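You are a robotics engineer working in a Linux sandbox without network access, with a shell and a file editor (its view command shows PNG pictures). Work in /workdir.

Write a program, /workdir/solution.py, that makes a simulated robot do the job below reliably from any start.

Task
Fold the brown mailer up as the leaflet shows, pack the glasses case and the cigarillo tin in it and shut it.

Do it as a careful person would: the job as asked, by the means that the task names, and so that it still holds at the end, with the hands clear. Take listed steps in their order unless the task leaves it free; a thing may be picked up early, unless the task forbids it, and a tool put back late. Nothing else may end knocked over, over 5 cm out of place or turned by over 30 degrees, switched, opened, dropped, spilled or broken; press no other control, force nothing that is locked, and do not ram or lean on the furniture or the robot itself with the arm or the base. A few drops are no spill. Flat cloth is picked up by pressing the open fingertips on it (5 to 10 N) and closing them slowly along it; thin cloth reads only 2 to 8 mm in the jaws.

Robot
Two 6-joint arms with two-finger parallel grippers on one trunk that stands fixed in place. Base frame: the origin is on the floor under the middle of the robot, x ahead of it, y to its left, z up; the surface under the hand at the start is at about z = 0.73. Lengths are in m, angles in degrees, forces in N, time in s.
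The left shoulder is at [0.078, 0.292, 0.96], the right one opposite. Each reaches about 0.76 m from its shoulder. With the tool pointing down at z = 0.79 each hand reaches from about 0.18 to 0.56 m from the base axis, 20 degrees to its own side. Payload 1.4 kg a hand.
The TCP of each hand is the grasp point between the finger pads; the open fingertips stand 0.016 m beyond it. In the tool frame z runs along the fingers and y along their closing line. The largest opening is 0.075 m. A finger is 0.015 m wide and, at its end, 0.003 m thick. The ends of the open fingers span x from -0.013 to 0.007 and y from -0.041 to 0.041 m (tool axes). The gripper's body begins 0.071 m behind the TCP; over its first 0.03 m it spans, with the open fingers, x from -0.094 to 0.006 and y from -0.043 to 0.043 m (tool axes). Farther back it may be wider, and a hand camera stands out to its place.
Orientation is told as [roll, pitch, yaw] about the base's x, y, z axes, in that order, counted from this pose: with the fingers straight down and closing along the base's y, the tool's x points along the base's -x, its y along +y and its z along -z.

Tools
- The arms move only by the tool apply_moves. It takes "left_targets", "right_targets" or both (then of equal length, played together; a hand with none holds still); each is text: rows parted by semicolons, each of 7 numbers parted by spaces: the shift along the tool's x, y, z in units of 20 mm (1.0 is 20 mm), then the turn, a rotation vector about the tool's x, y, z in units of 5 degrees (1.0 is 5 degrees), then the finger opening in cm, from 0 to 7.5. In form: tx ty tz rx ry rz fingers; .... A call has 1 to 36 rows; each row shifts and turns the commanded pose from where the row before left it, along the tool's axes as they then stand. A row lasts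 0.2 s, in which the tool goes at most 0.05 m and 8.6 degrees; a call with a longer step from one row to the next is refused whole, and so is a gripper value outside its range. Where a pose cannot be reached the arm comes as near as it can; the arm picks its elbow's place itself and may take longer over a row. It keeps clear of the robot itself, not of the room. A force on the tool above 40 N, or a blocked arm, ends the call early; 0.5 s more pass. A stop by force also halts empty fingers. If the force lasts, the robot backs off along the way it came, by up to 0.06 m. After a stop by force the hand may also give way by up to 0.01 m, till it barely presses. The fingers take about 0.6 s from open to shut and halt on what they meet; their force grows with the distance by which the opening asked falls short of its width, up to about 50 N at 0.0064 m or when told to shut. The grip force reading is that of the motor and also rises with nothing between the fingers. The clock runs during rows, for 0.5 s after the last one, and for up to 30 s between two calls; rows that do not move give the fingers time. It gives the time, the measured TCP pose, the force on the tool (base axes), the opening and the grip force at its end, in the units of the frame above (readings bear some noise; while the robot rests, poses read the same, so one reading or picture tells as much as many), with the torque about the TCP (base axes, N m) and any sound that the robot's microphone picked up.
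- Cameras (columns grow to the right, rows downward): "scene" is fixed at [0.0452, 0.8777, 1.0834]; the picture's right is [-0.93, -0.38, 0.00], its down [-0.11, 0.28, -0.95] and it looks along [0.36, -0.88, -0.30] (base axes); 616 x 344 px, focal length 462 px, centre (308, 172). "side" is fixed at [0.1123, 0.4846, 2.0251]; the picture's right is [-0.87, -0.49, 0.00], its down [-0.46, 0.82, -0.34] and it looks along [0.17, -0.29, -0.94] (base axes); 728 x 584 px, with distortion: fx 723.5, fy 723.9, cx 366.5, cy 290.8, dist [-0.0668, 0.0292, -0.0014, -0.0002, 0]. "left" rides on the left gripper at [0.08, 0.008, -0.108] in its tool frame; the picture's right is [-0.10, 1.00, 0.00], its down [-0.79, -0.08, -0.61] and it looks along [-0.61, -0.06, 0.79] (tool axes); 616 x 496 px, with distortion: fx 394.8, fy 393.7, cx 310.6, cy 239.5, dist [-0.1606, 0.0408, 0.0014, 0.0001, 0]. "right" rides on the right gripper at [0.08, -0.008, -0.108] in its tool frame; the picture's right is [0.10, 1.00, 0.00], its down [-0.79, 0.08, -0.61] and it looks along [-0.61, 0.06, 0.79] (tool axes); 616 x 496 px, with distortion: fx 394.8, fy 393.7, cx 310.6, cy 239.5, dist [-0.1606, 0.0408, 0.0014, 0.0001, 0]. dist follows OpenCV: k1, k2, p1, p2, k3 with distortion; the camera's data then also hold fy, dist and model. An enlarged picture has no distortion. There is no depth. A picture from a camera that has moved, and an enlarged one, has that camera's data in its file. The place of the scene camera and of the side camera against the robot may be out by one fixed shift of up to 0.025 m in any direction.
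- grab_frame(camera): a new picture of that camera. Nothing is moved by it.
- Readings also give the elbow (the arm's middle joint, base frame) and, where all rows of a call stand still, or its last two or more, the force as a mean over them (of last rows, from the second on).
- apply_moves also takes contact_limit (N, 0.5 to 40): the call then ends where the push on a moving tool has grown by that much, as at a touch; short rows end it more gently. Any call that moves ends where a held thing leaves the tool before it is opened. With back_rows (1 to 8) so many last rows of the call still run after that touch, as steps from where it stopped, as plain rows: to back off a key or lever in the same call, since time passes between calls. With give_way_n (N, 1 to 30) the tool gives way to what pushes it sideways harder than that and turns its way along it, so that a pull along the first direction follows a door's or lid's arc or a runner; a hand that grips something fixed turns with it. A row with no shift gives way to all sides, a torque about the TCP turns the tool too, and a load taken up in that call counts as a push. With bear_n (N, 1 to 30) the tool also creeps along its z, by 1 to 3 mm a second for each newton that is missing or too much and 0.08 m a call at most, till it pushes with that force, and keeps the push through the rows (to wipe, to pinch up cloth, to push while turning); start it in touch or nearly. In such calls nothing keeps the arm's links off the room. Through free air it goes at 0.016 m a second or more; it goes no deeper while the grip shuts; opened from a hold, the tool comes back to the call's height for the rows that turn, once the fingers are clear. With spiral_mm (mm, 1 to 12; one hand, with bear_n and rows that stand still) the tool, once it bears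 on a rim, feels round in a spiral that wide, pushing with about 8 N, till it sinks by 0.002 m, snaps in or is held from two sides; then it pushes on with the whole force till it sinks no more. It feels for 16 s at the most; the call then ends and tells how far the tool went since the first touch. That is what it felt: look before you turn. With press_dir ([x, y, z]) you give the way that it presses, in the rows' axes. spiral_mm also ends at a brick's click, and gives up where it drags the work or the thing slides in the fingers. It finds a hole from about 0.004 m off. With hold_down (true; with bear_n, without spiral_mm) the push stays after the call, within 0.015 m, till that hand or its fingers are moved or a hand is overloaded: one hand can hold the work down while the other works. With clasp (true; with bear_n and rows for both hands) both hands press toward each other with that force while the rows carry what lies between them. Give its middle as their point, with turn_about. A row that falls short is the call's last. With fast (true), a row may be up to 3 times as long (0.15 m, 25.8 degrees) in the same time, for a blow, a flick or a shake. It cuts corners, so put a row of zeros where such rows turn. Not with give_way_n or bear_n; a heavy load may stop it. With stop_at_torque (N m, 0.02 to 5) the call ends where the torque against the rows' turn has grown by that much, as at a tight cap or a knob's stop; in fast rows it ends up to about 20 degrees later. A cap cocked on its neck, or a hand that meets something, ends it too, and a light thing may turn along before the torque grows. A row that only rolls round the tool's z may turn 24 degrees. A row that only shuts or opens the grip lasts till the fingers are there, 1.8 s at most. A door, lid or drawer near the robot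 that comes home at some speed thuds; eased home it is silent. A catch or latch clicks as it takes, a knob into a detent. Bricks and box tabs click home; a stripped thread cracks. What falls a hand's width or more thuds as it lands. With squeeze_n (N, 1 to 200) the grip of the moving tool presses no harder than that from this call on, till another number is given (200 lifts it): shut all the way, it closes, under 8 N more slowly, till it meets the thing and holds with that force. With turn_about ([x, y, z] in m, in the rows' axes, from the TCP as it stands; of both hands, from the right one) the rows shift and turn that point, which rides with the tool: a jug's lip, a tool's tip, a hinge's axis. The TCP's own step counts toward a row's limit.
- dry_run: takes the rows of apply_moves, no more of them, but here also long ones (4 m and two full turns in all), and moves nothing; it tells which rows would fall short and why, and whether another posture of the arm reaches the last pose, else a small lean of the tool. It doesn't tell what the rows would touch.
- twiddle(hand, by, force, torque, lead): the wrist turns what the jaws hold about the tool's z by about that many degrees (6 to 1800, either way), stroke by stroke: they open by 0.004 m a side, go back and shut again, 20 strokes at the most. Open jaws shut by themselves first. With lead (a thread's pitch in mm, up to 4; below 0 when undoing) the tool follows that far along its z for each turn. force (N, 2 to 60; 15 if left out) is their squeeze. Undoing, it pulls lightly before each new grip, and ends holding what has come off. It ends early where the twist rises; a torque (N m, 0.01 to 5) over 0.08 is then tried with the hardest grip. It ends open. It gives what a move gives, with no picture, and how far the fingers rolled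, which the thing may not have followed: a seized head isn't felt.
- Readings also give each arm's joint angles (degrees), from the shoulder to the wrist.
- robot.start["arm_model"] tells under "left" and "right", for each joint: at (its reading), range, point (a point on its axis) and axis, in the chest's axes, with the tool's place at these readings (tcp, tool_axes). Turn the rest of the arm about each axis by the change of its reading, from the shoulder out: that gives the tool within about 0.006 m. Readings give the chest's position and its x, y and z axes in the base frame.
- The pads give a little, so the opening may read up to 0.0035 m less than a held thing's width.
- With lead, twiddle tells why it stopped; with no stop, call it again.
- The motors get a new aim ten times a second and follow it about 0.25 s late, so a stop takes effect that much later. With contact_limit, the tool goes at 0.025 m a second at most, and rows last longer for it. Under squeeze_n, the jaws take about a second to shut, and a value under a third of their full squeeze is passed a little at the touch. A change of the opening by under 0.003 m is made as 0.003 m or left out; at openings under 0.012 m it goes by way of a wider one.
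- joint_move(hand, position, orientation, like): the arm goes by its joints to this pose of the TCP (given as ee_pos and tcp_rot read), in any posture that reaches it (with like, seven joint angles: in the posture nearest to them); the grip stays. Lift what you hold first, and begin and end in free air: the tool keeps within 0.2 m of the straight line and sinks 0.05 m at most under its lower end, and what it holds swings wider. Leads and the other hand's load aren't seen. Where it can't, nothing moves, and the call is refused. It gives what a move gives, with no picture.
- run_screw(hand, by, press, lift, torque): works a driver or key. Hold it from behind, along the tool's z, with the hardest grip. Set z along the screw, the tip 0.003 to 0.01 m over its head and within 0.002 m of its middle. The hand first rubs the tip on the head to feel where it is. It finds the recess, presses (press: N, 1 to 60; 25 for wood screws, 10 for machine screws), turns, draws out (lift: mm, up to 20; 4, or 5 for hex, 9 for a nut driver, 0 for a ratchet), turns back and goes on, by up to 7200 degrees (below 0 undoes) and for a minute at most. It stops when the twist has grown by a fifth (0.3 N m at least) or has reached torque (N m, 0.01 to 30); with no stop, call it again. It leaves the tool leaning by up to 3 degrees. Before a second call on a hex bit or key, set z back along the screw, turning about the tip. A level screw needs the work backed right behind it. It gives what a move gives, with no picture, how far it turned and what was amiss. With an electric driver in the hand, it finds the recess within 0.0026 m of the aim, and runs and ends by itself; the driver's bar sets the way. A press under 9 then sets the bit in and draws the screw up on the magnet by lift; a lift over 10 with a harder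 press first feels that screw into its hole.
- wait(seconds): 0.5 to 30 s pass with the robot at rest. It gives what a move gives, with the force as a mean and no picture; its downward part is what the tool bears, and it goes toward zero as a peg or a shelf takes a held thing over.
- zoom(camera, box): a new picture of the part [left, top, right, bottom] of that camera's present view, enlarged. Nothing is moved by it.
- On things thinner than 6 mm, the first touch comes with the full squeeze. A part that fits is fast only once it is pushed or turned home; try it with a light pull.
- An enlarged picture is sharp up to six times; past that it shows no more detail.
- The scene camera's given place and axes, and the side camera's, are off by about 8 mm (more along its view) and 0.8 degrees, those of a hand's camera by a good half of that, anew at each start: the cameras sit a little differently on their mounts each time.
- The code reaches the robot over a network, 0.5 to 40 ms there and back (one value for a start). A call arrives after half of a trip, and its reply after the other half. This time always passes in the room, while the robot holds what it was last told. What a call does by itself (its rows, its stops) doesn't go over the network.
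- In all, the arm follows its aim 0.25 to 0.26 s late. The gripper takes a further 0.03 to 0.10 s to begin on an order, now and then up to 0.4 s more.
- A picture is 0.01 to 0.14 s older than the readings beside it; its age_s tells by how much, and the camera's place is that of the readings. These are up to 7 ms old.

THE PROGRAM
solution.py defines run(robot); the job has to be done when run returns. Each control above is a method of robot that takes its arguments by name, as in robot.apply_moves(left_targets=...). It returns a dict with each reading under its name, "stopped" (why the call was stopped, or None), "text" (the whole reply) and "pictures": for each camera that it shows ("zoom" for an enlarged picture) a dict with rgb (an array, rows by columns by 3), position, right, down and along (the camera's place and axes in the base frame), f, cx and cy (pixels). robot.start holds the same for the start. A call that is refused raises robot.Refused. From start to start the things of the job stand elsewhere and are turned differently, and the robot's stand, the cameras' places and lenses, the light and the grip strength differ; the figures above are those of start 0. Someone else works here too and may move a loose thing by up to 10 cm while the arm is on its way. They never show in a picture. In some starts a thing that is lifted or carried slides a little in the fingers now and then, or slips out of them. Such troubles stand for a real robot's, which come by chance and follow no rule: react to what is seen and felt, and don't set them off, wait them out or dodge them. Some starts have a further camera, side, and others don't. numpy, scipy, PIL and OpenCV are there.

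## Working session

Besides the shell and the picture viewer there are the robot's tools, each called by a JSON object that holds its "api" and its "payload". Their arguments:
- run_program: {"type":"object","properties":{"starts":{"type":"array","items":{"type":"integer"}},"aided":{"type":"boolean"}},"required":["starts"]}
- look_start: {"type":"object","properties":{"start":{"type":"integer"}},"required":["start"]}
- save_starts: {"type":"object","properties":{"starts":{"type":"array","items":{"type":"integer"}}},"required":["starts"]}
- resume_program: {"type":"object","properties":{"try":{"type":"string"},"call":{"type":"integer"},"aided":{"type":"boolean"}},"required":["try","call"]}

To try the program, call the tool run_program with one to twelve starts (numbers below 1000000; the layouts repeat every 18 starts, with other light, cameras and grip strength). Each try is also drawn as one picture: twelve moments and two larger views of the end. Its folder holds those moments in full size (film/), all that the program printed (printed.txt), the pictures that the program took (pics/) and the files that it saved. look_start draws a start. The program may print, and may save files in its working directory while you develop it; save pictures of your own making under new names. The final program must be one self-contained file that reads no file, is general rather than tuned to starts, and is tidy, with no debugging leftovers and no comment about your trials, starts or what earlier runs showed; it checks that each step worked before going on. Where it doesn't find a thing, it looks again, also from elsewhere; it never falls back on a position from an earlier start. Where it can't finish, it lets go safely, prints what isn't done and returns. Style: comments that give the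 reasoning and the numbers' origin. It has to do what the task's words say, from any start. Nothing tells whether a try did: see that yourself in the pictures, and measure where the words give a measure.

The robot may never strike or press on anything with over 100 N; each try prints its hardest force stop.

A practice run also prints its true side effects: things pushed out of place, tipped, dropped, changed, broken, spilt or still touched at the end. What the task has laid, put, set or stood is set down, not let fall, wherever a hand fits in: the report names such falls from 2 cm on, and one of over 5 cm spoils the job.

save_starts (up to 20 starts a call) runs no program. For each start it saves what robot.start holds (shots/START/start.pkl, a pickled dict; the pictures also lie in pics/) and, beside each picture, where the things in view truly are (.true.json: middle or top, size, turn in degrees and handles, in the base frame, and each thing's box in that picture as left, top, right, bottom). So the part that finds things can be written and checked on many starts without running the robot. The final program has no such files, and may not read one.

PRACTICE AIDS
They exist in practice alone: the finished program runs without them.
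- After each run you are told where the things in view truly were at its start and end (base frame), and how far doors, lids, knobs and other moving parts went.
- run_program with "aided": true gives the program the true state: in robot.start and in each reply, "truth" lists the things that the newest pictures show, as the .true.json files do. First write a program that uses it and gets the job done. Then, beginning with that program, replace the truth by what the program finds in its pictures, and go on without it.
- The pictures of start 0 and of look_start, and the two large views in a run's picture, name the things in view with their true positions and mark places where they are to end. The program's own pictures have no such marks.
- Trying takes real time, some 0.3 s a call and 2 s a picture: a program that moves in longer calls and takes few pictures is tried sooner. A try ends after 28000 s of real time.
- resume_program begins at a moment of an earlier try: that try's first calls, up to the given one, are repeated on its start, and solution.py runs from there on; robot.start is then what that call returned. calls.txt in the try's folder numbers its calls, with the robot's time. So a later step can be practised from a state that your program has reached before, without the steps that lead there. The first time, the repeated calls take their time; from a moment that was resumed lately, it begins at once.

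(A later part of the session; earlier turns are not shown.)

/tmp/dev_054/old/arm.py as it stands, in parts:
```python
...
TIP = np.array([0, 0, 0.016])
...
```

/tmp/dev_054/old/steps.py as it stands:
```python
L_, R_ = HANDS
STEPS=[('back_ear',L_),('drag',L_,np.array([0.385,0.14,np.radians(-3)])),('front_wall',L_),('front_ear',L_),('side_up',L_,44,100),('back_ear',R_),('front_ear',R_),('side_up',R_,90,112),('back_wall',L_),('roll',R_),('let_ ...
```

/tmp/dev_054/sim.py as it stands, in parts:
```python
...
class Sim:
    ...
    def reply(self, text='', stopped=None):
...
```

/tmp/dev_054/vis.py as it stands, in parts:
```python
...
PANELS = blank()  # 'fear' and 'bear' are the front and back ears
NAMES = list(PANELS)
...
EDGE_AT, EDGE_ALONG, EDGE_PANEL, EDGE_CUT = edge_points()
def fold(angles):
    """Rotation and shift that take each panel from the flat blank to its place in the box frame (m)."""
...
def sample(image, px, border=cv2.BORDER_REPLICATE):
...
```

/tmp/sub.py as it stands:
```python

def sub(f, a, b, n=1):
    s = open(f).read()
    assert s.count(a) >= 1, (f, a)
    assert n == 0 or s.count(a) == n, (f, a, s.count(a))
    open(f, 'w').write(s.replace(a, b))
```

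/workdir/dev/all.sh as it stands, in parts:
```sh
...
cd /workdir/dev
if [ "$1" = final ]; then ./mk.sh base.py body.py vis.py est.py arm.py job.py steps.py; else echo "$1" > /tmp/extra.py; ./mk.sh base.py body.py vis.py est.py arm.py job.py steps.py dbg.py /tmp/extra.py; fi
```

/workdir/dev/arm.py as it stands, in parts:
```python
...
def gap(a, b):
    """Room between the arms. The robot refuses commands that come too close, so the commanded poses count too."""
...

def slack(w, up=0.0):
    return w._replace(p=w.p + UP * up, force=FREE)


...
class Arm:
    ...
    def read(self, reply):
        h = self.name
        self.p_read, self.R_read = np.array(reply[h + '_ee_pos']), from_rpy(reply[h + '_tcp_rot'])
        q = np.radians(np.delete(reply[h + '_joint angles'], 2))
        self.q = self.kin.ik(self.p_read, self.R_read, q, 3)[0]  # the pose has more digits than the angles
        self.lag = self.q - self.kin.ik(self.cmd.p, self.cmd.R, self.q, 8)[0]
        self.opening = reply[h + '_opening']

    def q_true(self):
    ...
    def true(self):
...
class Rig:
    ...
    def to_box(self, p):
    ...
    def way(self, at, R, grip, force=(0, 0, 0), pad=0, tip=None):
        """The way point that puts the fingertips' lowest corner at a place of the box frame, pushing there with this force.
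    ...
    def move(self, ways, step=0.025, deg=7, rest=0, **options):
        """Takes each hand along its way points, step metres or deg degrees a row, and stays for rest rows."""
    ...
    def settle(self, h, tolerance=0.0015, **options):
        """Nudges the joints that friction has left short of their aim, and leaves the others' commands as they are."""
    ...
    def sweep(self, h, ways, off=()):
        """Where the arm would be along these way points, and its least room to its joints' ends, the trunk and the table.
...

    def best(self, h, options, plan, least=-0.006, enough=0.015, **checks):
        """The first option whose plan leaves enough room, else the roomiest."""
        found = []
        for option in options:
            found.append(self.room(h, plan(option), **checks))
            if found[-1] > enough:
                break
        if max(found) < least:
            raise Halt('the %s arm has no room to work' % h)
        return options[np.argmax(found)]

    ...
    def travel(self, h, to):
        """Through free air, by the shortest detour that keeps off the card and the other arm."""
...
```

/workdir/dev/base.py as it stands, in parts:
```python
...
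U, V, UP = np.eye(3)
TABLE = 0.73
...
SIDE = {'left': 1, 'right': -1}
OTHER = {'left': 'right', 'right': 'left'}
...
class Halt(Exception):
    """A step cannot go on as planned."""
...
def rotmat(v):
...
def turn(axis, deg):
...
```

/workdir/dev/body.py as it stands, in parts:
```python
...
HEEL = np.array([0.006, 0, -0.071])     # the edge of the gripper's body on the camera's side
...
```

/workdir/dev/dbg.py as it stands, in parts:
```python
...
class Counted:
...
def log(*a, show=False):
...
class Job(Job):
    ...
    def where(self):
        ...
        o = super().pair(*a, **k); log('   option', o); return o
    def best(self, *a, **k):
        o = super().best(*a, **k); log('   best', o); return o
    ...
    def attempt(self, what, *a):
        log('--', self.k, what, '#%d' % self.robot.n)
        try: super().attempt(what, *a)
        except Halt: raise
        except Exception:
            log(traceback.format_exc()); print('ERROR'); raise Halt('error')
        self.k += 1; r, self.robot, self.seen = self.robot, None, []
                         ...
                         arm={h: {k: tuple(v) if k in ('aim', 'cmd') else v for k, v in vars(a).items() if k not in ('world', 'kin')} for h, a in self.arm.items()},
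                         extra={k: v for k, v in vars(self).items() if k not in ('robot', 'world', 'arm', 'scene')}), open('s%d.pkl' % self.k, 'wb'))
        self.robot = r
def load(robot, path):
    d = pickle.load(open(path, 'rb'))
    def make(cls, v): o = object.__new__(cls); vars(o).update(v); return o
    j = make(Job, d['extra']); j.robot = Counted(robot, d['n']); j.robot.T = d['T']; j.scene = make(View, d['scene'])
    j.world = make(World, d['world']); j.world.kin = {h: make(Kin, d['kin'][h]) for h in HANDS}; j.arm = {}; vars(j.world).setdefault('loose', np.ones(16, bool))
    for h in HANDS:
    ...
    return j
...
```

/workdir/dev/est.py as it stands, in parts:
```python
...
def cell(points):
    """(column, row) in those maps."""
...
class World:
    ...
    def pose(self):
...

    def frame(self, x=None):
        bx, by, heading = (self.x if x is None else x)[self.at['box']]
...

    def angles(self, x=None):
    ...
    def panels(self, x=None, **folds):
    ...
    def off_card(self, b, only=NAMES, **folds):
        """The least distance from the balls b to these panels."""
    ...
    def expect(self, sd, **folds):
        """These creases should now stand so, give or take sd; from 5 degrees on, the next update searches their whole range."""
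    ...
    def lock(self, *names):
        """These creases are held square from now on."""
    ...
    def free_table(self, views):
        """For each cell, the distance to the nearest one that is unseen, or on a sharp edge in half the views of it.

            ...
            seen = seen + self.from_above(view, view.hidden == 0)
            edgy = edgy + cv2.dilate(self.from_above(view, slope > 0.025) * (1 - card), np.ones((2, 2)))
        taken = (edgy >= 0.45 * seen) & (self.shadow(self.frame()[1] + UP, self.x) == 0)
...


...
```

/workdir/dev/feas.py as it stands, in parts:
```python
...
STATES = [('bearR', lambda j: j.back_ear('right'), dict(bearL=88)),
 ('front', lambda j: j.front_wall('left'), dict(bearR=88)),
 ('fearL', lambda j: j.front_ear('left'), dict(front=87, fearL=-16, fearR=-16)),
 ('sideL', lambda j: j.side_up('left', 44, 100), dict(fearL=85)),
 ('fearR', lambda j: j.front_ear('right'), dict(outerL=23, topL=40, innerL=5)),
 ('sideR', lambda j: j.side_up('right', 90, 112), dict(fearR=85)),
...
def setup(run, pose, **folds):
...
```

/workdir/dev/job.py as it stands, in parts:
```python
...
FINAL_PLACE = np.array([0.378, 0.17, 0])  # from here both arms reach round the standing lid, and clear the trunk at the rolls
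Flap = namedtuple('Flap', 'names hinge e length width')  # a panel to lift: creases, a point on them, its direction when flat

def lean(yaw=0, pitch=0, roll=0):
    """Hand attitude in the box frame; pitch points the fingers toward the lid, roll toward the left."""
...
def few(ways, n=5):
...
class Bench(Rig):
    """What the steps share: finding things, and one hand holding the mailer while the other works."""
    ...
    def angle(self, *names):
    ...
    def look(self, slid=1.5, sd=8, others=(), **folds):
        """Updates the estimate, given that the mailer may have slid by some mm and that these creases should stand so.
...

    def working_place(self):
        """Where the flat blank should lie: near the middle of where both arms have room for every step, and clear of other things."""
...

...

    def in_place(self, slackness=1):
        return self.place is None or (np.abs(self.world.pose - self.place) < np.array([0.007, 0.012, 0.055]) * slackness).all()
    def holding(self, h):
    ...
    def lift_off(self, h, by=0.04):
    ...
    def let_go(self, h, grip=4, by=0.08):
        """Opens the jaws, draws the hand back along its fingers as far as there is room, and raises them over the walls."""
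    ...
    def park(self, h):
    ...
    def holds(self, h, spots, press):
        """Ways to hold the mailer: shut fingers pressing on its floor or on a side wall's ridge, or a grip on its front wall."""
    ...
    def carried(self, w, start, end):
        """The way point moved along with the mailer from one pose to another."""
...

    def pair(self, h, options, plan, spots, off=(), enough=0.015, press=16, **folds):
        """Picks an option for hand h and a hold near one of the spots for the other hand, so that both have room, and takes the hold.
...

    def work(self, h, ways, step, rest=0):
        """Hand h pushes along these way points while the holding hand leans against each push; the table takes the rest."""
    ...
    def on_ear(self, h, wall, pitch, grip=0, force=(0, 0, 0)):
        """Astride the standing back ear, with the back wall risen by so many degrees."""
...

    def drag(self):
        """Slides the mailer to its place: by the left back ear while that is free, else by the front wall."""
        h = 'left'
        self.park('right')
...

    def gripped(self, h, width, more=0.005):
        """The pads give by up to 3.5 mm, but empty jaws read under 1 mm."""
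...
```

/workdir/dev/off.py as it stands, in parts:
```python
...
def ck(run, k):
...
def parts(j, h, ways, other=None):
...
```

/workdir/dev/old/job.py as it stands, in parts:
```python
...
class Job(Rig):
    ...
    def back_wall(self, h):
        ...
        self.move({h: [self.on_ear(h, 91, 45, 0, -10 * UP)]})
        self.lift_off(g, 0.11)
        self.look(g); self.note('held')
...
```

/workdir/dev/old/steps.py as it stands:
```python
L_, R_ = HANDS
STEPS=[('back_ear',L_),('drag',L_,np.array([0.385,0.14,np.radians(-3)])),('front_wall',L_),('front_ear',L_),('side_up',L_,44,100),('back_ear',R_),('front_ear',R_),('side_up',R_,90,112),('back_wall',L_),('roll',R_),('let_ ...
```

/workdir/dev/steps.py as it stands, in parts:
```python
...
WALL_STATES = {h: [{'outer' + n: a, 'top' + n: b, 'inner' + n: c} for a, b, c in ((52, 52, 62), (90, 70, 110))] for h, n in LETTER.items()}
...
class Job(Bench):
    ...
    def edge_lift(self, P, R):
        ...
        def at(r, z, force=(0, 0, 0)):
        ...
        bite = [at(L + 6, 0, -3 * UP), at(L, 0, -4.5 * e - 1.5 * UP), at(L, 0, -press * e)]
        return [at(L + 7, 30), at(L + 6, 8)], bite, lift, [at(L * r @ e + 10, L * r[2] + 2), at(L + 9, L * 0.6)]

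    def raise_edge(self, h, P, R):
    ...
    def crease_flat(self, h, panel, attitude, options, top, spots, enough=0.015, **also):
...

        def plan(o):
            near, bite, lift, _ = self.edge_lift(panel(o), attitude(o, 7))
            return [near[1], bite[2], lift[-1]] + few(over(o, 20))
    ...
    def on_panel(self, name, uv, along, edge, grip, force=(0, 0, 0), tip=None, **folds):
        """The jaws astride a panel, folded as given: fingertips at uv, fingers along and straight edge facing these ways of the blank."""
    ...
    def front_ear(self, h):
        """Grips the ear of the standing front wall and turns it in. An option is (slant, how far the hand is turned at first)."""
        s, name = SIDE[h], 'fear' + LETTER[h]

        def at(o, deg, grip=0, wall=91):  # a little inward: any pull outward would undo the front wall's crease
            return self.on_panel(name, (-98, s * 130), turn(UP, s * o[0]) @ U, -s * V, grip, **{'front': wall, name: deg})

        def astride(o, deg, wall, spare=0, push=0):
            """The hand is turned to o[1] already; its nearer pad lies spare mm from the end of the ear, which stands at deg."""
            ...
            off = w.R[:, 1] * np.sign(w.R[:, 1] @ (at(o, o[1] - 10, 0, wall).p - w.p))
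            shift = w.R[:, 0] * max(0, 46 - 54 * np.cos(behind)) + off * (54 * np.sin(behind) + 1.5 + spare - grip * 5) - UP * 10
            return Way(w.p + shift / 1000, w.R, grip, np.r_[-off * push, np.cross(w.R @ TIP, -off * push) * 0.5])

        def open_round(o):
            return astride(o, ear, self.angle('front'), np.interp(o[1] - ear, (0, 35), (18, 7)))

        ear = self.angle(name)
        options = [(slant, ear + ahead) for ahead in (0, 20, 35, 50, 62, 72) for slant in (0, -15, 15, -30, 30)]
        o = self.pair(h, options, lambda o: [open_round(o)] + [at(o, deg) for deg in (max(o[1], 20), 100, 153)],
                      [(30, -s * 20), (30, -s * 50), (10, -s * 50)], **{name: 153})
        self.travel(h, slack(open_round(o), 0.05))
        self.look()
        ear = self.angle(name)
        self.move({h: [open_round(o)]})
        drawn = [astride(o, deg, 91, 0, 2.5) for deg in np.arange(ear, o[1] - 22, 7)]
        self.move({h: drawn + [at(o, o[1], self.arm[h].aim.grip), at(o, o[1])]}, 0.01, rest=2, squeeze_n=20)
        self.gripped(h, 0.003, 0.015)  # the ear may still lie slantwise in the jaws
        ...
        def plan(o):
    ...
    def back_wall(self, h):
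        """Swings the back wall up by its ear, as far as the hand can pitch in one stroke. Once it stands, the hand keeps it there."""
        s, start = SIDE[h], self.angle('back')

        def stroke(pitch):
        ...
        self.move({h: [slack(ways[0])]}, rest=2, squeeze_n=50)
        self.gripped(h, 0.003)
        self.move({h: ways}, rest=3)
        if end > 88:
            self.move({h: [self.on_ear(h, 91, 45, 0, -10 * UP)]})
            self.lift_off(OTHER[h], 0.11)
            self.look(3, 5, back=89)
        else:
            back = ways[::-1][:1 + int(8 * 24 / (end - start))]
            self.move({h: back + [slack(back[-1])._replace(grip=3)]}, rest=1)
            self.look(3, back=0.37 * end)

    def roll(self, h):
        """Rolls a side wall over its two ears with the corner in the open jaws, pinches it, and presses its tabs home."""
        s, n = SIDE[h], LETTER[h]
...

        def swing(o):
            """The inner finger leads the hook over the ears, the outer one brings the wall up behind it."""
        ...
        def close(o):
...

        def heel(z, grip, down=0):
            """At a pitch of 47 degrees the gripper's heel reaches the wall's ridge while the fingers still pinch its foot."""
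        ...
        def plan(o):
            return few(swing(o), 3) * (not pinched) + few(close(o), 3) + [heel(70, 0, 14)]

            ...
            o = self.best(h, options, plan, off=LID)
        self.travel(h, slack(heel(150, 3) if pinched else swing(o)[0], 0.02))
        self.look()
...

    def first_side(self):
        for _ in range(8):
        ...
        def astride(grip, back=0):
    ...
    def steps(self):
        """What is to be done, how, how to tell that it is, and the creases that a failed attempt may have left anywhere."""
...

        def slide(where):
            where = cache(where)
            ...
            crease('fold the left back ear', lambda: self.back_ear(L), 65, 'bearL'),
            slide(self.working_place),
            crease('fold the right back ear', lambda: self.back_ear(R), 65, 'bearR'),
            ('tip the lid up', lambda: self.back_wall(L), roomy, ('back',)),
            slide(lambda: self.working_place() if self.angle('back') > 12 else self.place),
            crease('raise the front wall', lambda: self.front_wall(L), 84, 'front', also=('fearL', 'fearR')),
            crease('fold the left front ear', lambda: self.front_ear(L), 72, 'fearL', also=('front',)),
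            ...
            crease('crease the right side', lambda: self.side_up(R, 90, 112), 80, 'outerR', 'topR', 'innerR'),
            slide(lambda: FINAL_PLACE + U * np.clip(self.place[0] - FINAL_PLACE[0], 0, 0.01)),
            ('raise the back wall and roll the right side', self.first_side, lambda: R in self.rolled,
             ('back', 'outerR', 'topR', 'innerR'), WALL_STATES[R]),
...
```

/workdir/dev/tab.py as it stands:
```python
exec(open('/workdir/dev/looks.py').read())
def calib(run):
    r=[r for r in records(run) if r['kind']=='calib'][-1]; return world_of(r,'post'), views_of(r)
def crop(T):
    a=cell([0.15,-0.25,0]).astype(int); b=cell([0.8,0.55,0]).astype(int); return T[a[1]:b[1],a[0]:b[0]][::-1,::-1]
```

```bash
cd /workdir/dev; cp -r /workdir/dev /tmp/dev_057; cat > /tmp/e1.py <<'EOF'
exec(open('/tmp/sub.py').read())
import re
s=open('job.py').read()
a=s.index("    def working_place(self):"); b=s.index("    def in_place(")
s=s[:a]+'''    def places(self):
        """Where the unfolded mailer could lie clear of other things, beginning near the middle of where both arms have room."""
        Rs, ts = fold(self.world.angles())
        rim = np.einsum('nij,nj->ni', Rs[EDGE_PANEL], EDGE_AT) + ts[EDGE_PANEL]
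        rim = rim[rim[:, 0] > -0.065]  # the front wall may overhang the table
        margin = np.where(np.abs(rim[:, 1]) > 0.225, 0.022, 0.012)  # a finger must fit beside a flat side panel

        def crowding(pose):
            room = sample(self.table, cell(rim @ rotmat(UP * pose[2]).T + [*pose[:2], 0])[None])[0]
            return np.maximum(margin - room, 0).max() + (room == 0).mean()

        def cost(pose):
            on_way = max(crowding(self.world.pose + (pose - self.world.pose) * t) for t in (0.4, 0.6, 0.8))
            return np.linalg.norm((pose - FINAL_PLACE + UP * 0.02) * [1, 0.6, 0.15]) + 12 * crowding(pose) + 2 * on_way

        poses = [min(np.array(list(product(np.arange(0.33, 0.421, 0.005), y + np.array([0, 0.01, 0.02]), [heading]))), key=cost)
                 for y, heading in product(np.arange(0.1, 0.26, 0.03), np.radians([-16, -11, -6, -2, 3, 8]))]
        poses.sort(key=cost)
        return [pose for pose in poses if crowding(pose) < crowding(poses[0]) + 0.005]

'''+s[b:]
a=s.index("    def pair(self"); b=s.index("    def work(self")
s=s[:a]+'''    def choose(self, h, options, plan, holds, off, enough, folds):
        """The option for hand h and the hold for the other that leave the most room, or the first that leave enough."""
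        stages = [{}] + [{n: deg * k for n, deg in folds.items()} for k in np.linspace(0.12, 1, 8) if folds]
        clear = []
        for w in holds:
            body = self.sweep(OTHER[h], [w])
            if body.spare > 0:
                upper = body.true[(body.true[:, 2] > TABLE + 0.03) & (np.linalg.norm(body.true[:, :3] - w.p, axis=1) > 0.025)]
                if all(self.world.off_card(upper, NAMES[2 if self.packed else 1:], **f) > 0.002 for f in stages):
                    clear.append((w, body))
        best = Choice(-0.006, None, None)
        for option in options if clear else ():
            mine = self.sweep(h, plan(option), off)
            for w, body in clear if mine.spare > best.room else ():
                best = max(best, Choice(min(mine.spare, body.spare + 0.005, gap(mine, body), enough), option, w), key=lambda c: c.room)
            if best.room >= enough:
                break
        return best

    def pair(self, h, options, plan, spots, off=(), enough=0.015, press=16, **folds):
        """Picks an option for hand h and takes a hold near one of the spots with the other, moving the mailer if they lack room.

        folds tells how far the work will swing its panels, which the holding hand must keep clear of. A press of 16 N
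        keeps the blank from turning, and leaves room under the robot's stop at 40 N for the joints' friction."""
        g = OTHER[h]
        if self.holding(h):
            self.lift_off(h)
        now = self.arm[g].aim
        if self.holding(g) and np.linalg.norm(self.to_box(now.p + now.R @ TIP)[:2] - spots, axis=1).min() < 15:
            for option in options[:9]:
                if self.room(h, plan(option), off=off) > 0.006:
                    return option

        def choice(pose, enough):
            with self.world.supposing(pose):
                return self.choose(h, options, plan, self.holds(g, spots, press), off, enough, folds)

        best = choice(self.world.pose, enough)
        if best.room < 0.001 and self.place is not None and self.angle('back') < 12:
            place = roomiest(self.places(), lambda pose: choice(pose, 0.006).room, best.room + 0.003, 0.005)
            if place is not None:
                self.place = place
                self.drag()
                best = choice(self.world.pose, enough)
        if best.option is None:
            raise Halt('there is no room for both arms')
        self.hold(g, best.hold)
        return best.option

'''+s[b:]
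a=s.index("    def drag(self):"); b=s.index("    def gripped(")
s=s[:a]+'''    def slide(self, ways):
        """Moves the hands, one of which grips the mailer, so that it comes to its place."""
        now = self.world.pose
        self.move({h: [self.carried(w, now, p) for p in np.linspace(now, self.place, 5)] for h, w in ways.items()}, 0.012, 3)
        for h in ways:
            self.settle(h)
        self.world.x[self.world.at['box']] = self.place

    def drag(self):
        """Slides the mailer to its place: by the left back ear while that is free, else by the front wall."""
        h = 'left'
        self.park('right')
        if self.holding(h):
            self.lift_off(h)

        def handle(o, grip=0):
            if self.rolled:
                return self.way((-59, 30, 46), lean(o[1], 0, -o[0]), grip, -UP)
            return self.on_ear(h, self.angle('back'), o[0], grip, -UP)

        o = self.best(h, list(product((0, 12, 24, -12, 36), (90, -90))),
                      lambda o: [self.carried(handle(o), self.world.pose, p) for p in np.linspace(self.world.pose, self.place, 5)])
        self.travel(h, slack(handle(o, 4), 0.045))
        self.look()
        self.move({h: [slack(handle(o, 4))]}, 0.015)
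        self.move({h: [slack(handle(o))]}, rest=2, squeeze_n=50)
        self.gripped(h, 0.003)
        self.slide({h: handle(o)})
        self.let_go(h, by=0.05)
        self.look(8)

    def bring_near(self):
        if self.place is None:
            self.place = self.places()[0]
        if not self.in_place(1.5):
            self.drag()

'''+s[b:]
s=s.replace("Flap = namedtuple(","Choice = namedtuple('Choice', 'room option hold')\nFlap = namedtuple(")
open('job.py','w').write(s)

sub('arm.py','''def slack(w, up=0.0):''','''def roomiest(options, room, least, enough):
    """The first option that leaves enough room, else the one that leaves most; None if that is less than least."""
    found = []
    for option in options:
        found.append(room(option))
        if found[-1] > enough:
            break
    return options[np.argmax(found)] if max(found) >= least else None


def slack(w, up=0.0):''')
s=open('arm.py').read()
a=s.index("    def best(self"); b=s.index("    def swing(")
s=s[:a]+'''    def best(self, h, options, plan, least=-0.006, enough=0.015, **checks):
        option = roomiest(options, lambda o: self.room(h, plan(o), **checks), least, enough)
        if option is None:
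            raise Halt('the %s arm has no room to work' % h)
        return option

'''+s[b:]
open('arm.py','w').write(s)
sub('arm.py',"        self.opening = reply[h + '_opening']\n","        self.opening, self.felt = reply[h + '_opening'], np.linalg.norm(reply[h + '_ft_force'])\n")
sub('est.py','''    def frame(self, x=None):''','''    @contextmanager
    def supposing(self, pose):
        """For planning: as if the mailer lay so."""
        real, self.x[self.at['box']] = self.pose, pose
        try:
            yield
        finally:
            self.x[self.at['box']] = real

    def frame(self, x=None):''')
sub('est.py','slope > 0.025','slope > 0.055')

# steps
sub('steps.py','''        self.gripped(h, 0.003)
        self.move({h: ways}, rest=3)
        if end > 88:''','''        self.gripped(h, 0.003)
        if start > 18:  # the lid is off the table, so the mailer now fits where the last steps need it
            self.place = FINAL_PLACE + U * np.clip(self.place[0] - FINAL_PLACE[0], 0, 0.01)
        if not self.in_place():
            hold, was = self.arm[g].aim, self.world.pose
            self.lift_off(g, 0.02)
            self.slide({h: self.on_ear(h, start, 48 - end + start, 0, -2 * UP), g: self.arm[g].aim})
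            hold = self.carried(hold, was, self.place)
            self.move({g: [slack(hold), hold]}, 0.01)
            self.look(8, 5, back=start)
            ways = stroke(pitch)[0]
        self.move({h: ways}, rest=3)
        if end > 88:''')
sub('steps.py',"        s, start = SIDE[h], self.angle('back')\n","        s, g, start = SIDE[h], OTHER[h], self.angle('back')\n")
sub('steps.py',"            self.lift_off(OTHER[h], 0.11)","            self.lift_off(g, 0.11)")
s=open('steps.py').read()
a=s.index("        def slide(where):"); b=s.index("        return [\n            ('find the mailer'")
s=s[:a]+s[b:]
s=s.replace("            slide(self.working_place),\n","            ('slide the mailer within reach', self.bring_near, lambda: self.place is not None and self.in_place(1.5), ()),\n")
s=s.replace("""            ('tip the lid up', lambda: self.back_wall(L), roomy, ('back',)),
            slide(lambda: self.working_place() if self.angle('back') > 12 else self.place),
""","")
s=s.replace("            slide(lambda: FINAL_PLACE + U * np.clip(self.place[0] - FINAL_PLACE[0], 0, 0.01)),\n","")
open('steps.py','w').write(s)
sub('dbg.py',"if k not in ('robot', 'world', 'arm', 'scene')})","if k not in ('robot', 'world', 'arm', 'scene', 'taken_from')})")
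sub('dbg.py',"j.robot = Counted(robot, d['n']);","j.robot = Counted(robot, d['n']); j.taken_from = None;")
sub('dbg.py',"    def best(self, *a, **k):","    def drag(self):\n        log('   place', self.place * [1000, 1000, 57.3]); super().drag()\n    def best(self, *a, **k):")
EOF
python3 /tmp/e1.py; head -20 base.py; grep -n "cache" *.py | head
```

```text
"""Folds a roll-end mailer as its leaflet shows, packs the glasses case and the cigarillo tin, and shuts it.

Card springs back, so every crease is first folded well past its angle, one hand folding while the other holds.
The arms are soft and their readings are some degrees off, so one filter (World) estimates the mailer's place,
its 16 creases and the arms' errors from the mailer's edges in the pictures, and each push is commanded as a
pose plus the lead that the joints need to give its force.

Units: m in the base frame; mm in the box frame (origin in the middle of the mailer's floor, on the table;
u toward the lid, v to the left, z up); degrees for creases (0 flat, 90 shut) and for the hands' attitudes.
"""
import re
from collections import namedtuple
from functools import cache
from itertools import product

import cv2
import numpy as np
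from scipy.optimize import least_squares
from scipy.spatial import ConvexHull
from scipy.spatial.distance import cdist
base.py:13:from functools import cache
```

```bash
cd /workdir/dev; cat > /tmp/e2.py <<'EOF'
exec(open('/tmp/sub.py').read())
sub('base.py','from functools import cache\n','from contextlib import contextmanager\n')
s=open('steps.py').read()
a=s.index("        def heel(z, grip, down=0):"); b=s.index("        def plan(o):\n            return few(swing(o), 3)")
s=s[:a]+s[b:]
s=s.replace("+ [heel(70, 0, 14)]","+ [self.heel(h, 70, 0, 14)]")
a=s.index("        self.travel(h, slack(heel(150, 3)"); b=s.index("    def first_side(self):")
s=s[:a]+'''        self.travel(h, slack(self.heel(h, 150, 3) if pinched else swing(o)[0], 0.02))
        self.look()
        self.heard = ''
        try:
            self.move({h: [self.heel(h, 86, 3)] if pinched else swing(o) + close(o)}, 0.01)
            self.press_home(h)
            self.let_go(h)
        finally:
            if 'click' in self.heard:
                self.world.lock(*[k + n for k in ('outer', 'top', 'inner', 'fear', 'bear')])
                self.rolled.append(h)
        if h in self.rolled:
            self.look(5)
        else:
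            self.world.expect(3, **{'fear' + n: 88, 'bear' + n: 88})
            self.look(5, 8, WALL_STATES[h][1:], **WALL_STATES[h][0])

'''+s[b:]
s=s.replace('''    def roll(self, h):
''','''    def heel(self, h, z, grip, down=0):
        """At a pitch of 47 degrees the gripper's heel reaches a side wall's ridge while the fingers still pinch its foot."""
        return self.way((-36, SIDE[h] * 94.8, z), lean(0, 47), grip, -down * UP, tip=HEEL)

    def press_home(self, h):
        """Pinches a rolled wall, which brings its tabs over their slots, and presses on its ridge, harder by steps."""
        arm = self.arm[h]
        for z, squeeze in ((83, 35), (81, 50), (78, 50), (84, 50), (80, 50)):  # the tabs may drag on the floor: then lower and harder
            self.move({h: [self.heel(h, z, 1.6), self.heel(h, z + 4, 0)]}, rest=5, squeeze_n=squeeze)
            if not 0.004 < arm.opening < 0.0105:  # two walls and an ear are 9 mm
                continue
            for level, down in ((77, 0), (75, 1), (73, 3), (73, 8), (73, 13), (73, 18)):
                self.move({h: [self.heel(h, level, 0, down)]}, 0.005, rest=1, squeeze_n=5)  # a light pinch keeps the tabs in line
                if arm.felt > (21 if 'click' in self.heard else 29):  # well under the robot's stop at 40 N
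                    break
            self.move({h: [self.heel(h, 78, 0)]}, 0.005, rest=1)
            self.move({h: [self.heel(h, 78, 1.6)]}, rest=1)
            if 'click' in self.heard:
                return

    def roll(self, h):
''')
open('steps.py','w').write(s)
sub('steps.py','''        def open_round(o):
            return astride(o, ear, self.angle('front'), np.interp(o[1] - ear, (0, 35), (18, 7)))

        ear = self.angle(name)
        options = [(slant, ear + ahead) for ahead in (0, 20, 35, 50, 62, 72) for slant in (0, -15, 15, -30, 30)]
        o = self.pair(h, options, lambda o: [open_round(o)] + [at(o, deg) for deg in (max(o[1], 20), 100, 153)],
''','''        def open_round(o):
            return astride(o, ear, self.angle('front'), np.interp(o[1] - ear, (0, 35), (18, 7)))

        def drawn(o):
            return [astride(o, deg, 91, 0, 2.5) for deg in np.arange(ear, o[1] - 22, 7)]

        ear = self.angle(name)
        options = [(slant, ear + ahead) for ahead in (0, 20, 35, 50, 62, 72) for slant in (0, -15, 15)]
        o = self.pair(h, options, lambda o: [open_round(o)] + drawn(o)[::3] + [at(o, deg) for deg in (max(o[1], 20), 100, 153)],
''')
sub('steps.py','''        drawn = [astride(o, deg, 91, 0, 2.5) for deg in np.arange(ear, o[1] - 22, 7)]
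        self.move({h: drawn + [''','''        self.move({h: drawn(o) + [''')
EOF
python3 /tmp/e2.py
cat > /tmp/f1.py <<'EOF'
exec(open('/workdir/dev/feas.py').read())
exec(open('/workdir/dev/tab.py').read())
exec(open('/workdir/dev/off.py').read())
import time
def walk(run):
    j = ck(run, 1); W = j.world
    W2, views = calib(run); j.table = W2.free_table(views)
    cv2.imwrite('/tmp/tab_%s.png' % run, np.clip(crop(j.table) * 8000, 0, 255).astype(np.uint8))
    W.expect(1, bearL=88)
    t = time.process_time(); j.place = j.places()[0]; out = '%s %.1fs %s' % (run, time.process_time() - t, (j.place * [1000, 1000, 57.3]).round())
    W.x[W.at['box']] = j.place
    for name, act, f in STATES:
        W.expect(1, **f); log = []
        def drag(): W.x[W.at['box']] = j.place; log.append(' DRAG %s' % (j.place * [1000, 1000, 57.3]).round())
        def choose(*a): c = Bench.choose(j, *a); j.c = c; return c
        def hold(h, w): raise Stop
        j.drag, j.choose, j.hold = drag, choose, hold; t = time.process_time()
        try: act(j)
        except Stop: pass
        except Halt as e: log.append(' HALT')
        out += ' |%s %s %.0f%s%s' % (''.join(log), name, j.c.room * 1000, ' (%d,%d)' % (j.c.option[0], j.c.option[1] + 16) if 'fear' in name and j.c.option else '', ' %.0fs' % (time.process_time() - t) if log else '')
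    return out
from multiprocessing import Pool
runs = sys.argv[1:] or ['057_start%d' % k for k in (0, 1, 3, 5, 8, 9, 11, 17)] + ['054_start%d' % k for k in (0, 2, 9, 11, 13)]
with Pool(8) as p:
    for l in p.map(walk, runs): print(l)
EOF
time python3 /tmp/f1.py
```

```text
057_start0 0.6s [360. 220.  -2.] | bearR 15 | front 5 | fearL 15 (0,0) | sideL 15 | fearR 15 (15,62) | sideR 15 | back 15
057_start1 0.6s [350. 270.  -2.] | bearR 15 | front 4 | fearL 15 (0,0) | sideL 15 | HALT fearR -6 4s | sideR 15 | back 15
057_start3 0.6s [385. 170.  -2.] | bearR 15 | front 5 | fearL 15 (0,0) | sideL 15 | fearR 15 (15,62) | sideR 15 | back 15
057_start5 0.6s [380. 170.  -2.] | bearR 15 | front 5 | fearL 15 (0,0) | sideL 15 | fearR 15 (15,62) | sideR 15 | back 15
057_start8 0.6s [380. 170.  -2.] | bearR 15 | front 5 | fearL 15 (0,0) | sideL 15 | fearR 15 (15,62) | sideR 15 | back 15
057_start9 0.6s [380. 240.  -2.] | bearR 15 | front 5 | fearL 15 (0,0) | sideL 15 | HALT fearR -6 6s | sideR 15 | back 15
057_start11 0.6s [330. 170.  -2.] | bearR 15 | DRAG [330. 210. -16.] front 5 6s | fearL 15 (15,0) | sideL 15 | DRAG [330. 150.  -2.] fearR 5 (0,62) 4s | sideR 15 | back 7
057_start17 0.6s [405. 200.   8.] | bearR 15 | front 5 | fearL 15 (0,0) | sideL 15 | fearR 15 (15,50) | sideR 15 | back 15
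054_start0 0.6s [360. 220.  -2.] | bearR 15 | front 5 | fearL 15 (0,0) | sideL 15 | fearR 15 (15,62) | sideR 15 | back 15
054_start2 0.6s [355. 170.   3.] | bearR 15 | front 5 | fearL 15 (0,0) | sideL 15 | fearR 15 (15,62) | sideR 15 | back 15
054_start9 0.6s [380. 240.  -2.] | bearR 15 | front 5 | fearL 15 (0,0) | sideL 15 | HALT fearR -6 6s | sideR 15 | back 15
054_start11 0.6s [330. 220. -16.] | bearR 15 | front 5 | fearL 15 (15,0) | sideL 15 | DRAG [330. 140.  -2.] fearR 6 (0,62) 2s | sideR 15 | back 6
054_start13 0.6s [380. 170.  -2.] | bearR 15 | front 5 | fearL 15 (0,0) | sideL 15 | fearR 15 (15,62) | sideR 15 | back 15
real	0m40.129s
user	1m6.551s
sys	0m2.147s
```

```bash
cd /workdir/dev; cat > /tmp/f2.py <<'EOF'
exec(open('/workdir/dev/feas.py').read())
exec(open('/workdir/dev/tab.py').read())
exec(open('/workdir/dev/off.py').read())
ims=[]
for run in ('057_start1','057_start9','057_start17','057_start11'):
    j = ck(run, 1); W = j.world
    W2, views = calib(run); j.table = W2.free_table(views)
    W.expect(1, bearL=88); P0=j.places()[0]; W.x[W.at['box']] = P0
    W.expect(1, bearR=88, front=87, fearL=85, fearR=-16, outerL=23, topL=40, innerL=5)
    print(run, [tuple((p*[1000,1000,57.3]).round().astype(int).tolist()) for p in j.places()])
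    im=cv2.cvtColor(np.clip(j.table*8000,0,255).astype(np.uint8),cv2.COLOR_GRAY2BGR)
    Rs,ts=W.panels()
    for R,t,p in zip(Rs,ts,PANELS.values()):
        cv2.polylines(im,[cell(p.outline@R[:,:2].T+t).astype(np.int32)],True,(0,0,255))
    ims.append(crop(im))
cv2.imwrite('/workdir/pics/a.png',np.hstack(ims))
j = setup('057_start9',(0.38,0.24,-2),bearL=88,bearR=88, front=87, fearL=85, fearR=-16, outerL=23, topL=40, innerL=5)
def pair(h, options, plan, *a, **k):
    for o in [(15,46),(0,46),(15,56),(0,56)]:
        print(o, j.sweep(h,plan(o)).spare); parts(j,h,plan(o))
    raise Stop
j.pair=pair
try: j.front_ear('right')
except Stop: pass
print(np.degrees(j.arm['right'].kin.lim).round().tolist())
EOF
python3 /tmp/f2.py
```

```text
057_start1 [(350, 270, -2), (350, 270, 3), (345, 260, 8), (355, 270, -6), (350, 270, -11), (345, 270, -16)]
057_start9 [(380, 240, -2), (380, 240, 3), (380, 240, -6), (380, 250, -2), (380, 240, 8), (380, 250, 3), (380, 250, -6), (380, 250, 8), (400, 240, -11), (380, 250, -11), (385, 240, -16), (385, 250, -16)]
057_start17 [(385, 180, -2), (380, 180, 3), (385, 190, -2), (380, 190, 3), (400, 180, -6), (400, 190, -6), (390, 190, 8), (380, 220, -2), (380, 220, 3), (395, 220, -6), (390, 220, 8), (380, 250, -2), (380, 250, 3), (420, 180, -11), (420, 190, -11), (405, 230, -11), (395, 250, -6), (390, 250, 8), (420, 220, -16), (415, 250, -11)]
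057_start11 [(330, 170, -2), (330, 190, -2), (330, 170, -6), (330, 190, -6), (330, 150, -2), (330, 200, 3), (330, 220, -2), (330, 200, -11), (330, 220, -6), (330, 220, 3), (330, 220, -11), (330, 150, -6), (335, 250, -2), (330, 220, 8), (335, 250, -6), (330, 220, -16), (330, 250, 3), (330, 250, 8), (330, 250, -11), (330, 210, 8), (330, 250, -16), (330, 210, -16), (330, 180, 8), (330, 120, -2), (330, 180, -11), (330, 160, 3), (330, 180, -16), (330, 150, 3), (330, 120, 3), (330, 150, -11), (330, 120, -6)]
(15, 46) -1.0026924548189913
   right [ -64. -119.   41.] err 0.000 [ 58.  61.  60.  62. 107. 105.] beam 54/68 (ball 42) 
   right [ -56. -114.   42.] err 0.000 [ 57.  66.  49.  68. 104. 103.] beam 69/94 (ball 42) 
   right [ -36. -115.   45.] err 0.000 [ 55.  70.  42.  72. 104. 101.] beam 88/89 (ball 58) 
   right [ -33. -119.   57.] err 0.000 [ 54.  68.  42.  73. 104. 100.] beam 91/92 (ball 58) 
   right [-24. -89.  56.] err 0.000 [ 55.  77.  26.  68. 100.  46.] beam 67/70 (ball 58) 
   right [-42. -64.  57.] err 0.003 [58. 81. 17. 68. 88. -3.] beam 107/58 (ball 58) 
(0, 46) -1.0432906106158357
   right [ -63. -119.   46.] err 0.000 [53. 57. 67. 54. 92. 99.] beam 72/87 (ball 42) 
   right [ -56. -113.   46.] err 0.000 [52. 63. 57. 61. 89. 98.] beam 88/107 (ball 58) 
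   right [ -37. -115.   46.] err 0.000 [50. 66. 50. 64. 89. 96.] beam 107/99 (ball 58) 
   right [ -33. -119.   56.] err 0.000 [49. 65. 50. 66. 89. 95.] beam 111/101 (ball 58) 
   right [-24. -89.  56.] err 0.043 [52. 87.  6. 87. 89. 44.] beam 70/43 (ball 58) 
   right [-42. -64.  56.] err 0.067 [58. 88.  6. 87. 89. -3.] beam 88/40 (ball 58) 
(15, 56) -1.0023651118368113
   right [ -69. -117.   39.] err 0.000 [ 59.  60.  62.  58. 108.  95.] beam 36/49 (ball 42) 
   right [ -61. -111.   39.] err 0.000 [ 57.  65.  52.  64. 104.  93.] beam 50/72 (ball 42) 
   right [ -42. -113.   44.] err 0.000 [ 55.  68.  46.  67. 104.  91.] beam 69/90 (ball 42) 
   right [ -24. -107.   46.] err 0.000 [ 54.  75.  30.  75. 104.  90.] beam 87/75 (ball 58) 
   right [ -29. -114.   56.] err 0.000 [ 54.  69.  40.  72. 104.  90.] beam 82/89 (ball 58) 
   right [-24. -89.  56.] err 0.000 [ 55.  77.  26.  68. 100.  46.] beam 67/70 (ball 58) 
   right [-42. -64.  57.] err 0.002 [58. 78. 23. 64. 88. -3.] beam 106/66 (ball 58) 
(0, 56) -1.0385979797156106
   right [ -68. -118.   46.] err 0.000 [54. 59. 64. 56. 92. 90.] beam 57/71 (ball 42) 
   right [ -62. -111.   47.] err 0.000 [52. 64. 53. 63. 89. 88.] beam 72/94 (ball 42) 
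   right [ -43. -112.   46.] err 0.000 [51. 68. 46. 67. 89. 87.] beam 91/94 (ball 58) 
   right [ -24. -107.   46.] err 0.000 [49. 77. 29. 75. 89. 85.] beam 110/73 (ball 58) 
   right [ -30. -114.   56.] err 0.000 [49. 71. 39. 71. 89. 85.] beam 105/87 (ball 58) 
   right [-24. -89.  56.] err 0.039 [52. 89.  2. 88. 89. 44.] beam 70/38 (ball 58) 
   right [-42. -64.  56.] err 0.064 [58. 89.  2. 88. 89. -3.] beam 88/35 (ball 58) 
[[-148.0, 173.0], [-88.0, 118.0], [2.0, 175.0], [-88.0, 88.0], [2.0, 178.0], [-118.0, 118.0]]
```

View /workdir/pics/a.png

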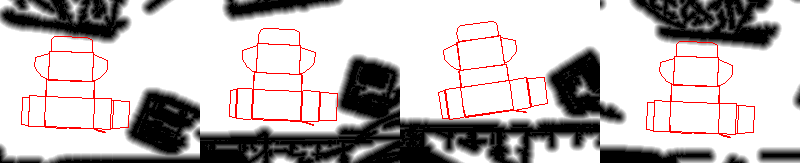

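```bash
cd /workdir; sed -n '/^-- 9 /,/^-- 10 /p' runs/057_start9/log.txt | cut -c1-170 | head -24; echo; sed -n '/^-- 9 /,/^-- 10 /p' runs/057_start8/log.txt | cut -c1-170 | tail -12; sed -n 1,71p dev/body.py | grep -n "FINGER\|CAM" | head; grep -n "def off_card" -A16 dev/est.py
```

```text
-- 9 fold the right front ear #173
263.0 #174 lift_off:1196 |  box 387 239 -1 t0 | r [11 -27 45] e[-2 5 0] g0 F[3 4 -2]
   hold left [34. 20.  4.] [-20.  -9.   3.]
266.5 #175 travel:1014 |  | l [32 18 32] e[-2 -2 -2] g0 F[0 1 1]
266.5 #178 hold:1238 0.4s LOOK m0.95 box [-1.1  1.2 -0.2]  
269.5 #179 hold:1246 |  | l [29 18 3] e[-5 -3 -1] g0 F[0 1 19]
   option (30, np.float64(62.74138609073904))
274.0 #180 travel:1014 |  | r [-63 -120 65] e[-3 1 -3] g75 F[0 -1 1]
274.0 #183 front_ear:1465 0.4s LOOK m0.89 box [-1.2  1.3 -0.3]  
275.8 #184 front_ear:1467 | front=70 | r [-61 -119 19] e[-1 2 1] g75 F[0 0 2]
275.8 #184 front_ear:1469 |  | r [-61 -119 19] e[-1 2 1] g75 F[0 0 2]
275.8 #184 TROUBLE the right arm cannot reach [0.4 0.1 0.8]
278.1 #185 let_go:1201 |  | l [29 3 10] e[-5 -17 7] g30 F[-1 0 9]
   best 0.04
280.0 #186 let_go:1208 |  box 387 240 -1 t0 | l [25 27 99] e[-2 -7 -1] g30 F[0 -1 -1]
281.2 #187 let_go:1201 |  | r [-61 -119 18] e[-1 2 0] g75 F[0 0 2]
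   best 0.013333333333333332
283.0 #188 let_go:1208 |  | r [-66 -119 97] e[0 -1 -3] g75 F[1 1 -1]
283.0 #191 recover:1871 2.0s LOOK m0.97 box [-1.5  1.1 -0.2]  
   hold left [34. 20.  4.] [-20.  -9.   3.]
288.0 #192 travel:1014 |  | l [31 17 33] e[-3 -3 0] g0 F[0 2 1]
288.0 #195 hold:1238 0.4s LOOK m0.96 box [-1.5  0.9 -0.3]  
291.0 #196 hold:1246 |  | l [30 18 2] e[-4 -2 -1] g0 F[0 2 21]
   option (30, np.float64(53.36212850181921))

265.4 #184 hold:1238 0.4s LOOK m0.87 box [-0.7  0.4 -0.2] bearL-4 
268.3 #185 hold:1246 |  | l [31 50 4] e[-3 0 1] g0 F[0 2 21]
   option (15, np.float64(49.727585108813585))
272.6 #186 travel:1014 |  | r [-64 -120 74] e[-3 2 -2] g75 F[-1 -1 1]
272.6 #189 front_ear:1465 0.4s LOOK m0.90 box [-0.8  0.7 -0.2] bearL-4 
274.3 #190 front_ear:1467 |  | r [-63 -119 26] e[-2 2 -1] g75 F[0 0 1]
282.7 #191 front_ear:1469 | fearR=50 front=86 box 385 171 -3 t0 | r [-27 -122 37] e[2 -2 -4] g3 F[1 1 -1]
288.9 #192 front_ear:1471 | fearR=153 front=87 | r [-37 -51 37] e[3 9 -4] g3 F[0 0 0]
292.6 #193 front_ear:1472 | fearR=86 front=85 | r [-19 -99 38] e[0 -4 -3] g20 F[1 1 -1]
294.3 #194 lift_off:1196 |  | r [-18 -100 88] e[2 -5 -3] g20 F[0 -1 -1]
294.3 #197 front_ear:1474 1.1s LOOK m0.91 box [-0.7  0.7  0.6] bearL-5 
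-- 10 crease the right side #197
11:FINGER = np.array([(0, 1.5, 12, 5), (-1, 3, -2, 7), (-14, 3, -2, 7), (-2, 5, -18, 8), (-16, 5, -18, 8), (-30, 4, -18, 7),
19:SHY = np.r_[[0.021] * 2 * len(FINGER), [0.014] * (len(PALM) - 5), [0.009] * 9] + 0.008
29:    finger = FINGER + [0, grip / 200, 0, 0]
93:    def off_card(self, b, only=NAMES, **folds):
94-        """The least distance from the balls b to these panels."""
95-        Rs, ts = self.panels(**folds)
96-        k = [NAMES.index(n) for n in only]
97-        return off_box(np.einsum('kji,nkj->nki', Rs[k], b[:, None, :3] - ts[k]), b[:, 3:], BOUNDS[0][k], BOUNDS[1][k])
98-
99-    def reset(self, i, mean, sd):
100-        self.x[i], self.P[i, :], self.P[:, i] = mean, 0, 0
101-        self.P[i, i] = np.square(sd)
102-
103-    def observe(self, i, value, sd):
104-        gain = self.P[:, i] @ np.linalg.inv(self.P[np.ix_(i, i)] + sd ** 2 * np.eye(len(i)))
105-        self.x, self.P = self.x + gain @ (value - self.x[i]), self.P - gain @ self.P[i]
106-
107-    def hinge(self, name):
108-        return self.at['fold'][HINGES.index(name)]
109-
```

```bash
cd /workdir/dev; cat > /tmp/e3.py <<'EOF'
exec(open('/tmp/sub.py').read())
sub('steps.py','''        """Grips the ear of the standing front wall and turns it in. An option is (slant, how far the hand is turned at first)."""''',
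'''        """Grips the ear of the standing front wall and turns it in.

        An option is (slant, how far the hand is turned at first, further slant that it takes on to reach the end)."""''')
sub('steps.py','''            return self.on_panel(name, (-98, s * 130), turn(UP, s * o[0]) @ U, -s * V, grip, **{'front': wall, name: deg})''',
'''            slant = o[0] + np.interp(deg - o[1], (0, 50), (0, o[2]))
            return self.on_panel(name, (-99, s * 132), turn(UP, s * slant) @ U, -s * V, grip, **{'front': wall, name: deg})''')
sub('steps.py','max(0, 46 - 54','max(0, 48 - 54')
sub('steps.py','[(slant, ear + ahead) for ahead in (0, 20, 35, 50, 62, 72) for slant in (0, -15, 15)]','[(slant, ear + ahead, more) for more in (0, 7, 13) for ahead in (0, 20, 35, 50, 62, 72) for slant in (0, -15, 15)]')
sub('steps.py','(max(o[1], 20), 100, 153)','(max(o[1], 20), 90, 120, 153)')
sub('/tmp/f1.py',"' (%d,%d)' % (j.c.option[0], j.c.option[1] + 16)","' (%d,%d,%d)' % (j.c.option[0], j.c.option[1] + 16, j.c.option[2])")
EOF
python3 /tmp/e3.py; time python3 /tmp/f1.py
```

```text
057_start0 0.5s [360. 220.  -2.] | bearR 15 | front 5 | fearL 15 (0,0,0) | sideL 15 | fearR 15 (15,62,0) | sideR 15 | back 15
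057_start1 0.5s [350. 270.  -2.] | bearR 15 | front 4 | fearL 15 (0,0,0) | sideL 15 | DRAG [345. 260.   8.] fearR 15 (15,62,7) 4s | sideR 15 | back 15
057_start3 0.5s [385. 170.  -2.] | bearR 15 | front 5 | fearL 15 (0,0,0) | sideL 15 | fearR 15 (15,62,0) | sideR 15 | back 15
057_start5 0.5s [380. 170.  -2.] | bearR 15 | front 5 | fearL 15 (0,0,0) | sideL 15 | fearR 15 (15,62,0) | sideR 15 | back 15
057_start8 0.5s [380. 170.  -2.] | bearR 15 | front 5 | fearL 15 (0,0,0) | sideL 15 | fearR 15 (15,62,0) | sideR 15 | back 15
057_start9 0.5s [380. 240.  -2.] | bearR 15 | front 5 | fearL 15 (0,0,0) | sideL 15 | fearR 15 (15,62,7) | sideR 15 | back 15
057_start11 0.5s [330. 170.  -2.] | bearR 15 | DRAG [330. 210. -16.] front 5 5s | fearL 15 (15,0,0) | sideL 15 | DRAG [330. 170.  -2.] fearR 8 (0,62,7) 3s | sideR 15 | back 9
057_start17 0.5s [405. 200.   8.] | bearR 15 | front 5 | fearL 15 (0,0,0) | sideL 15 | fearR 15 (15,50,0) | sideR 15 | back 15
054_start0 0.5s [360. 220.  -2.] | bearR 15 | front 5 | fearL 15 (0,0,0) | sideL 15 | fearR 15 (15,62,0) | sideR 15 | back 15
054_start2 0.5s [355. 170.   3.] | bearR 15 | front 5 | fearL 15 (0,0,0) | sideL 15 | fearR 15 (15,62,0) | sideR 15 | back 15
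054_start9 0.5s [380. 240.  -2.] | bearR 15 | front 5 | fearL 15 (0,0,0) | sideL 15 | fearR 15 (15,62,7) | sideR 15 | back 15
054_start11 0.5s [330. 220. -16.] | bearR 15 | front 5 | fearL 15 (15,0,0) | sideL 15 | DRAG [330. 140.  -2.] fearR 9 (0,50,7) 3s | sideR 15 | back 6
054_start13 0.5s [380. 170.  -2.] | bearR 15 | front 5 | fearL 15 (0,0,0) | sideL 15 | fearR 15 (15,62,0) | sideR 15 | back 15
real	0m28.922s
user	0m50.018s
sys	0m1.403s
```

```bash
cd /workdir/dev; cat > /tmp/f3.py <<'EOF'
exec(open('/workdir/dev/feas.py').read())
exec(open('/workdir/dev/tab.py').read())
exec(open('/workdir/dev/off.py').read())
run='057_start17'
j = ck(run, 1); W = j.world
W2, views = calib(run); j.table = W2.free_table(views); W.expect(1, bearL=88)
now=W.pose; ims=[]
for P in (np.array([.385,.18,-.035]), j.places()[0]):
    im=cv2.cvtColor(np.clip(j.table*8000,0,255).astype(np.uint8),cv2.COLOR_GRAY2BGR)
    im=cv2.resize(im,None,fx=2,fy=2)
    for t,col in ((0,(255,0,0)),(0.5,(0,200,0)),(1,(0,0,255))):
      with W.supposing(now+(P-now)*t):
        Rs,ts=W.panels()
        for R,t,p in zip(Rs,ts,PANELS.values()):
            cv2.polylines(im,[(2*cell(p.outline@R[:,:2].T+t)).astype(np.int32)],True,col)
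    a=2*cell([0.15,-0.25,0]).astype(int); b=2*cell([0.8,0.55,0]).astype(int)
    ims.append(im[a[1]:b[1],a[0]:b[0]][::-1,::-1])
cv2.imwrite('/workdir/pics/a.png',np.hstack(ims))
EOF
python3 /tmp/f3.py
```

```text
(no output)
```

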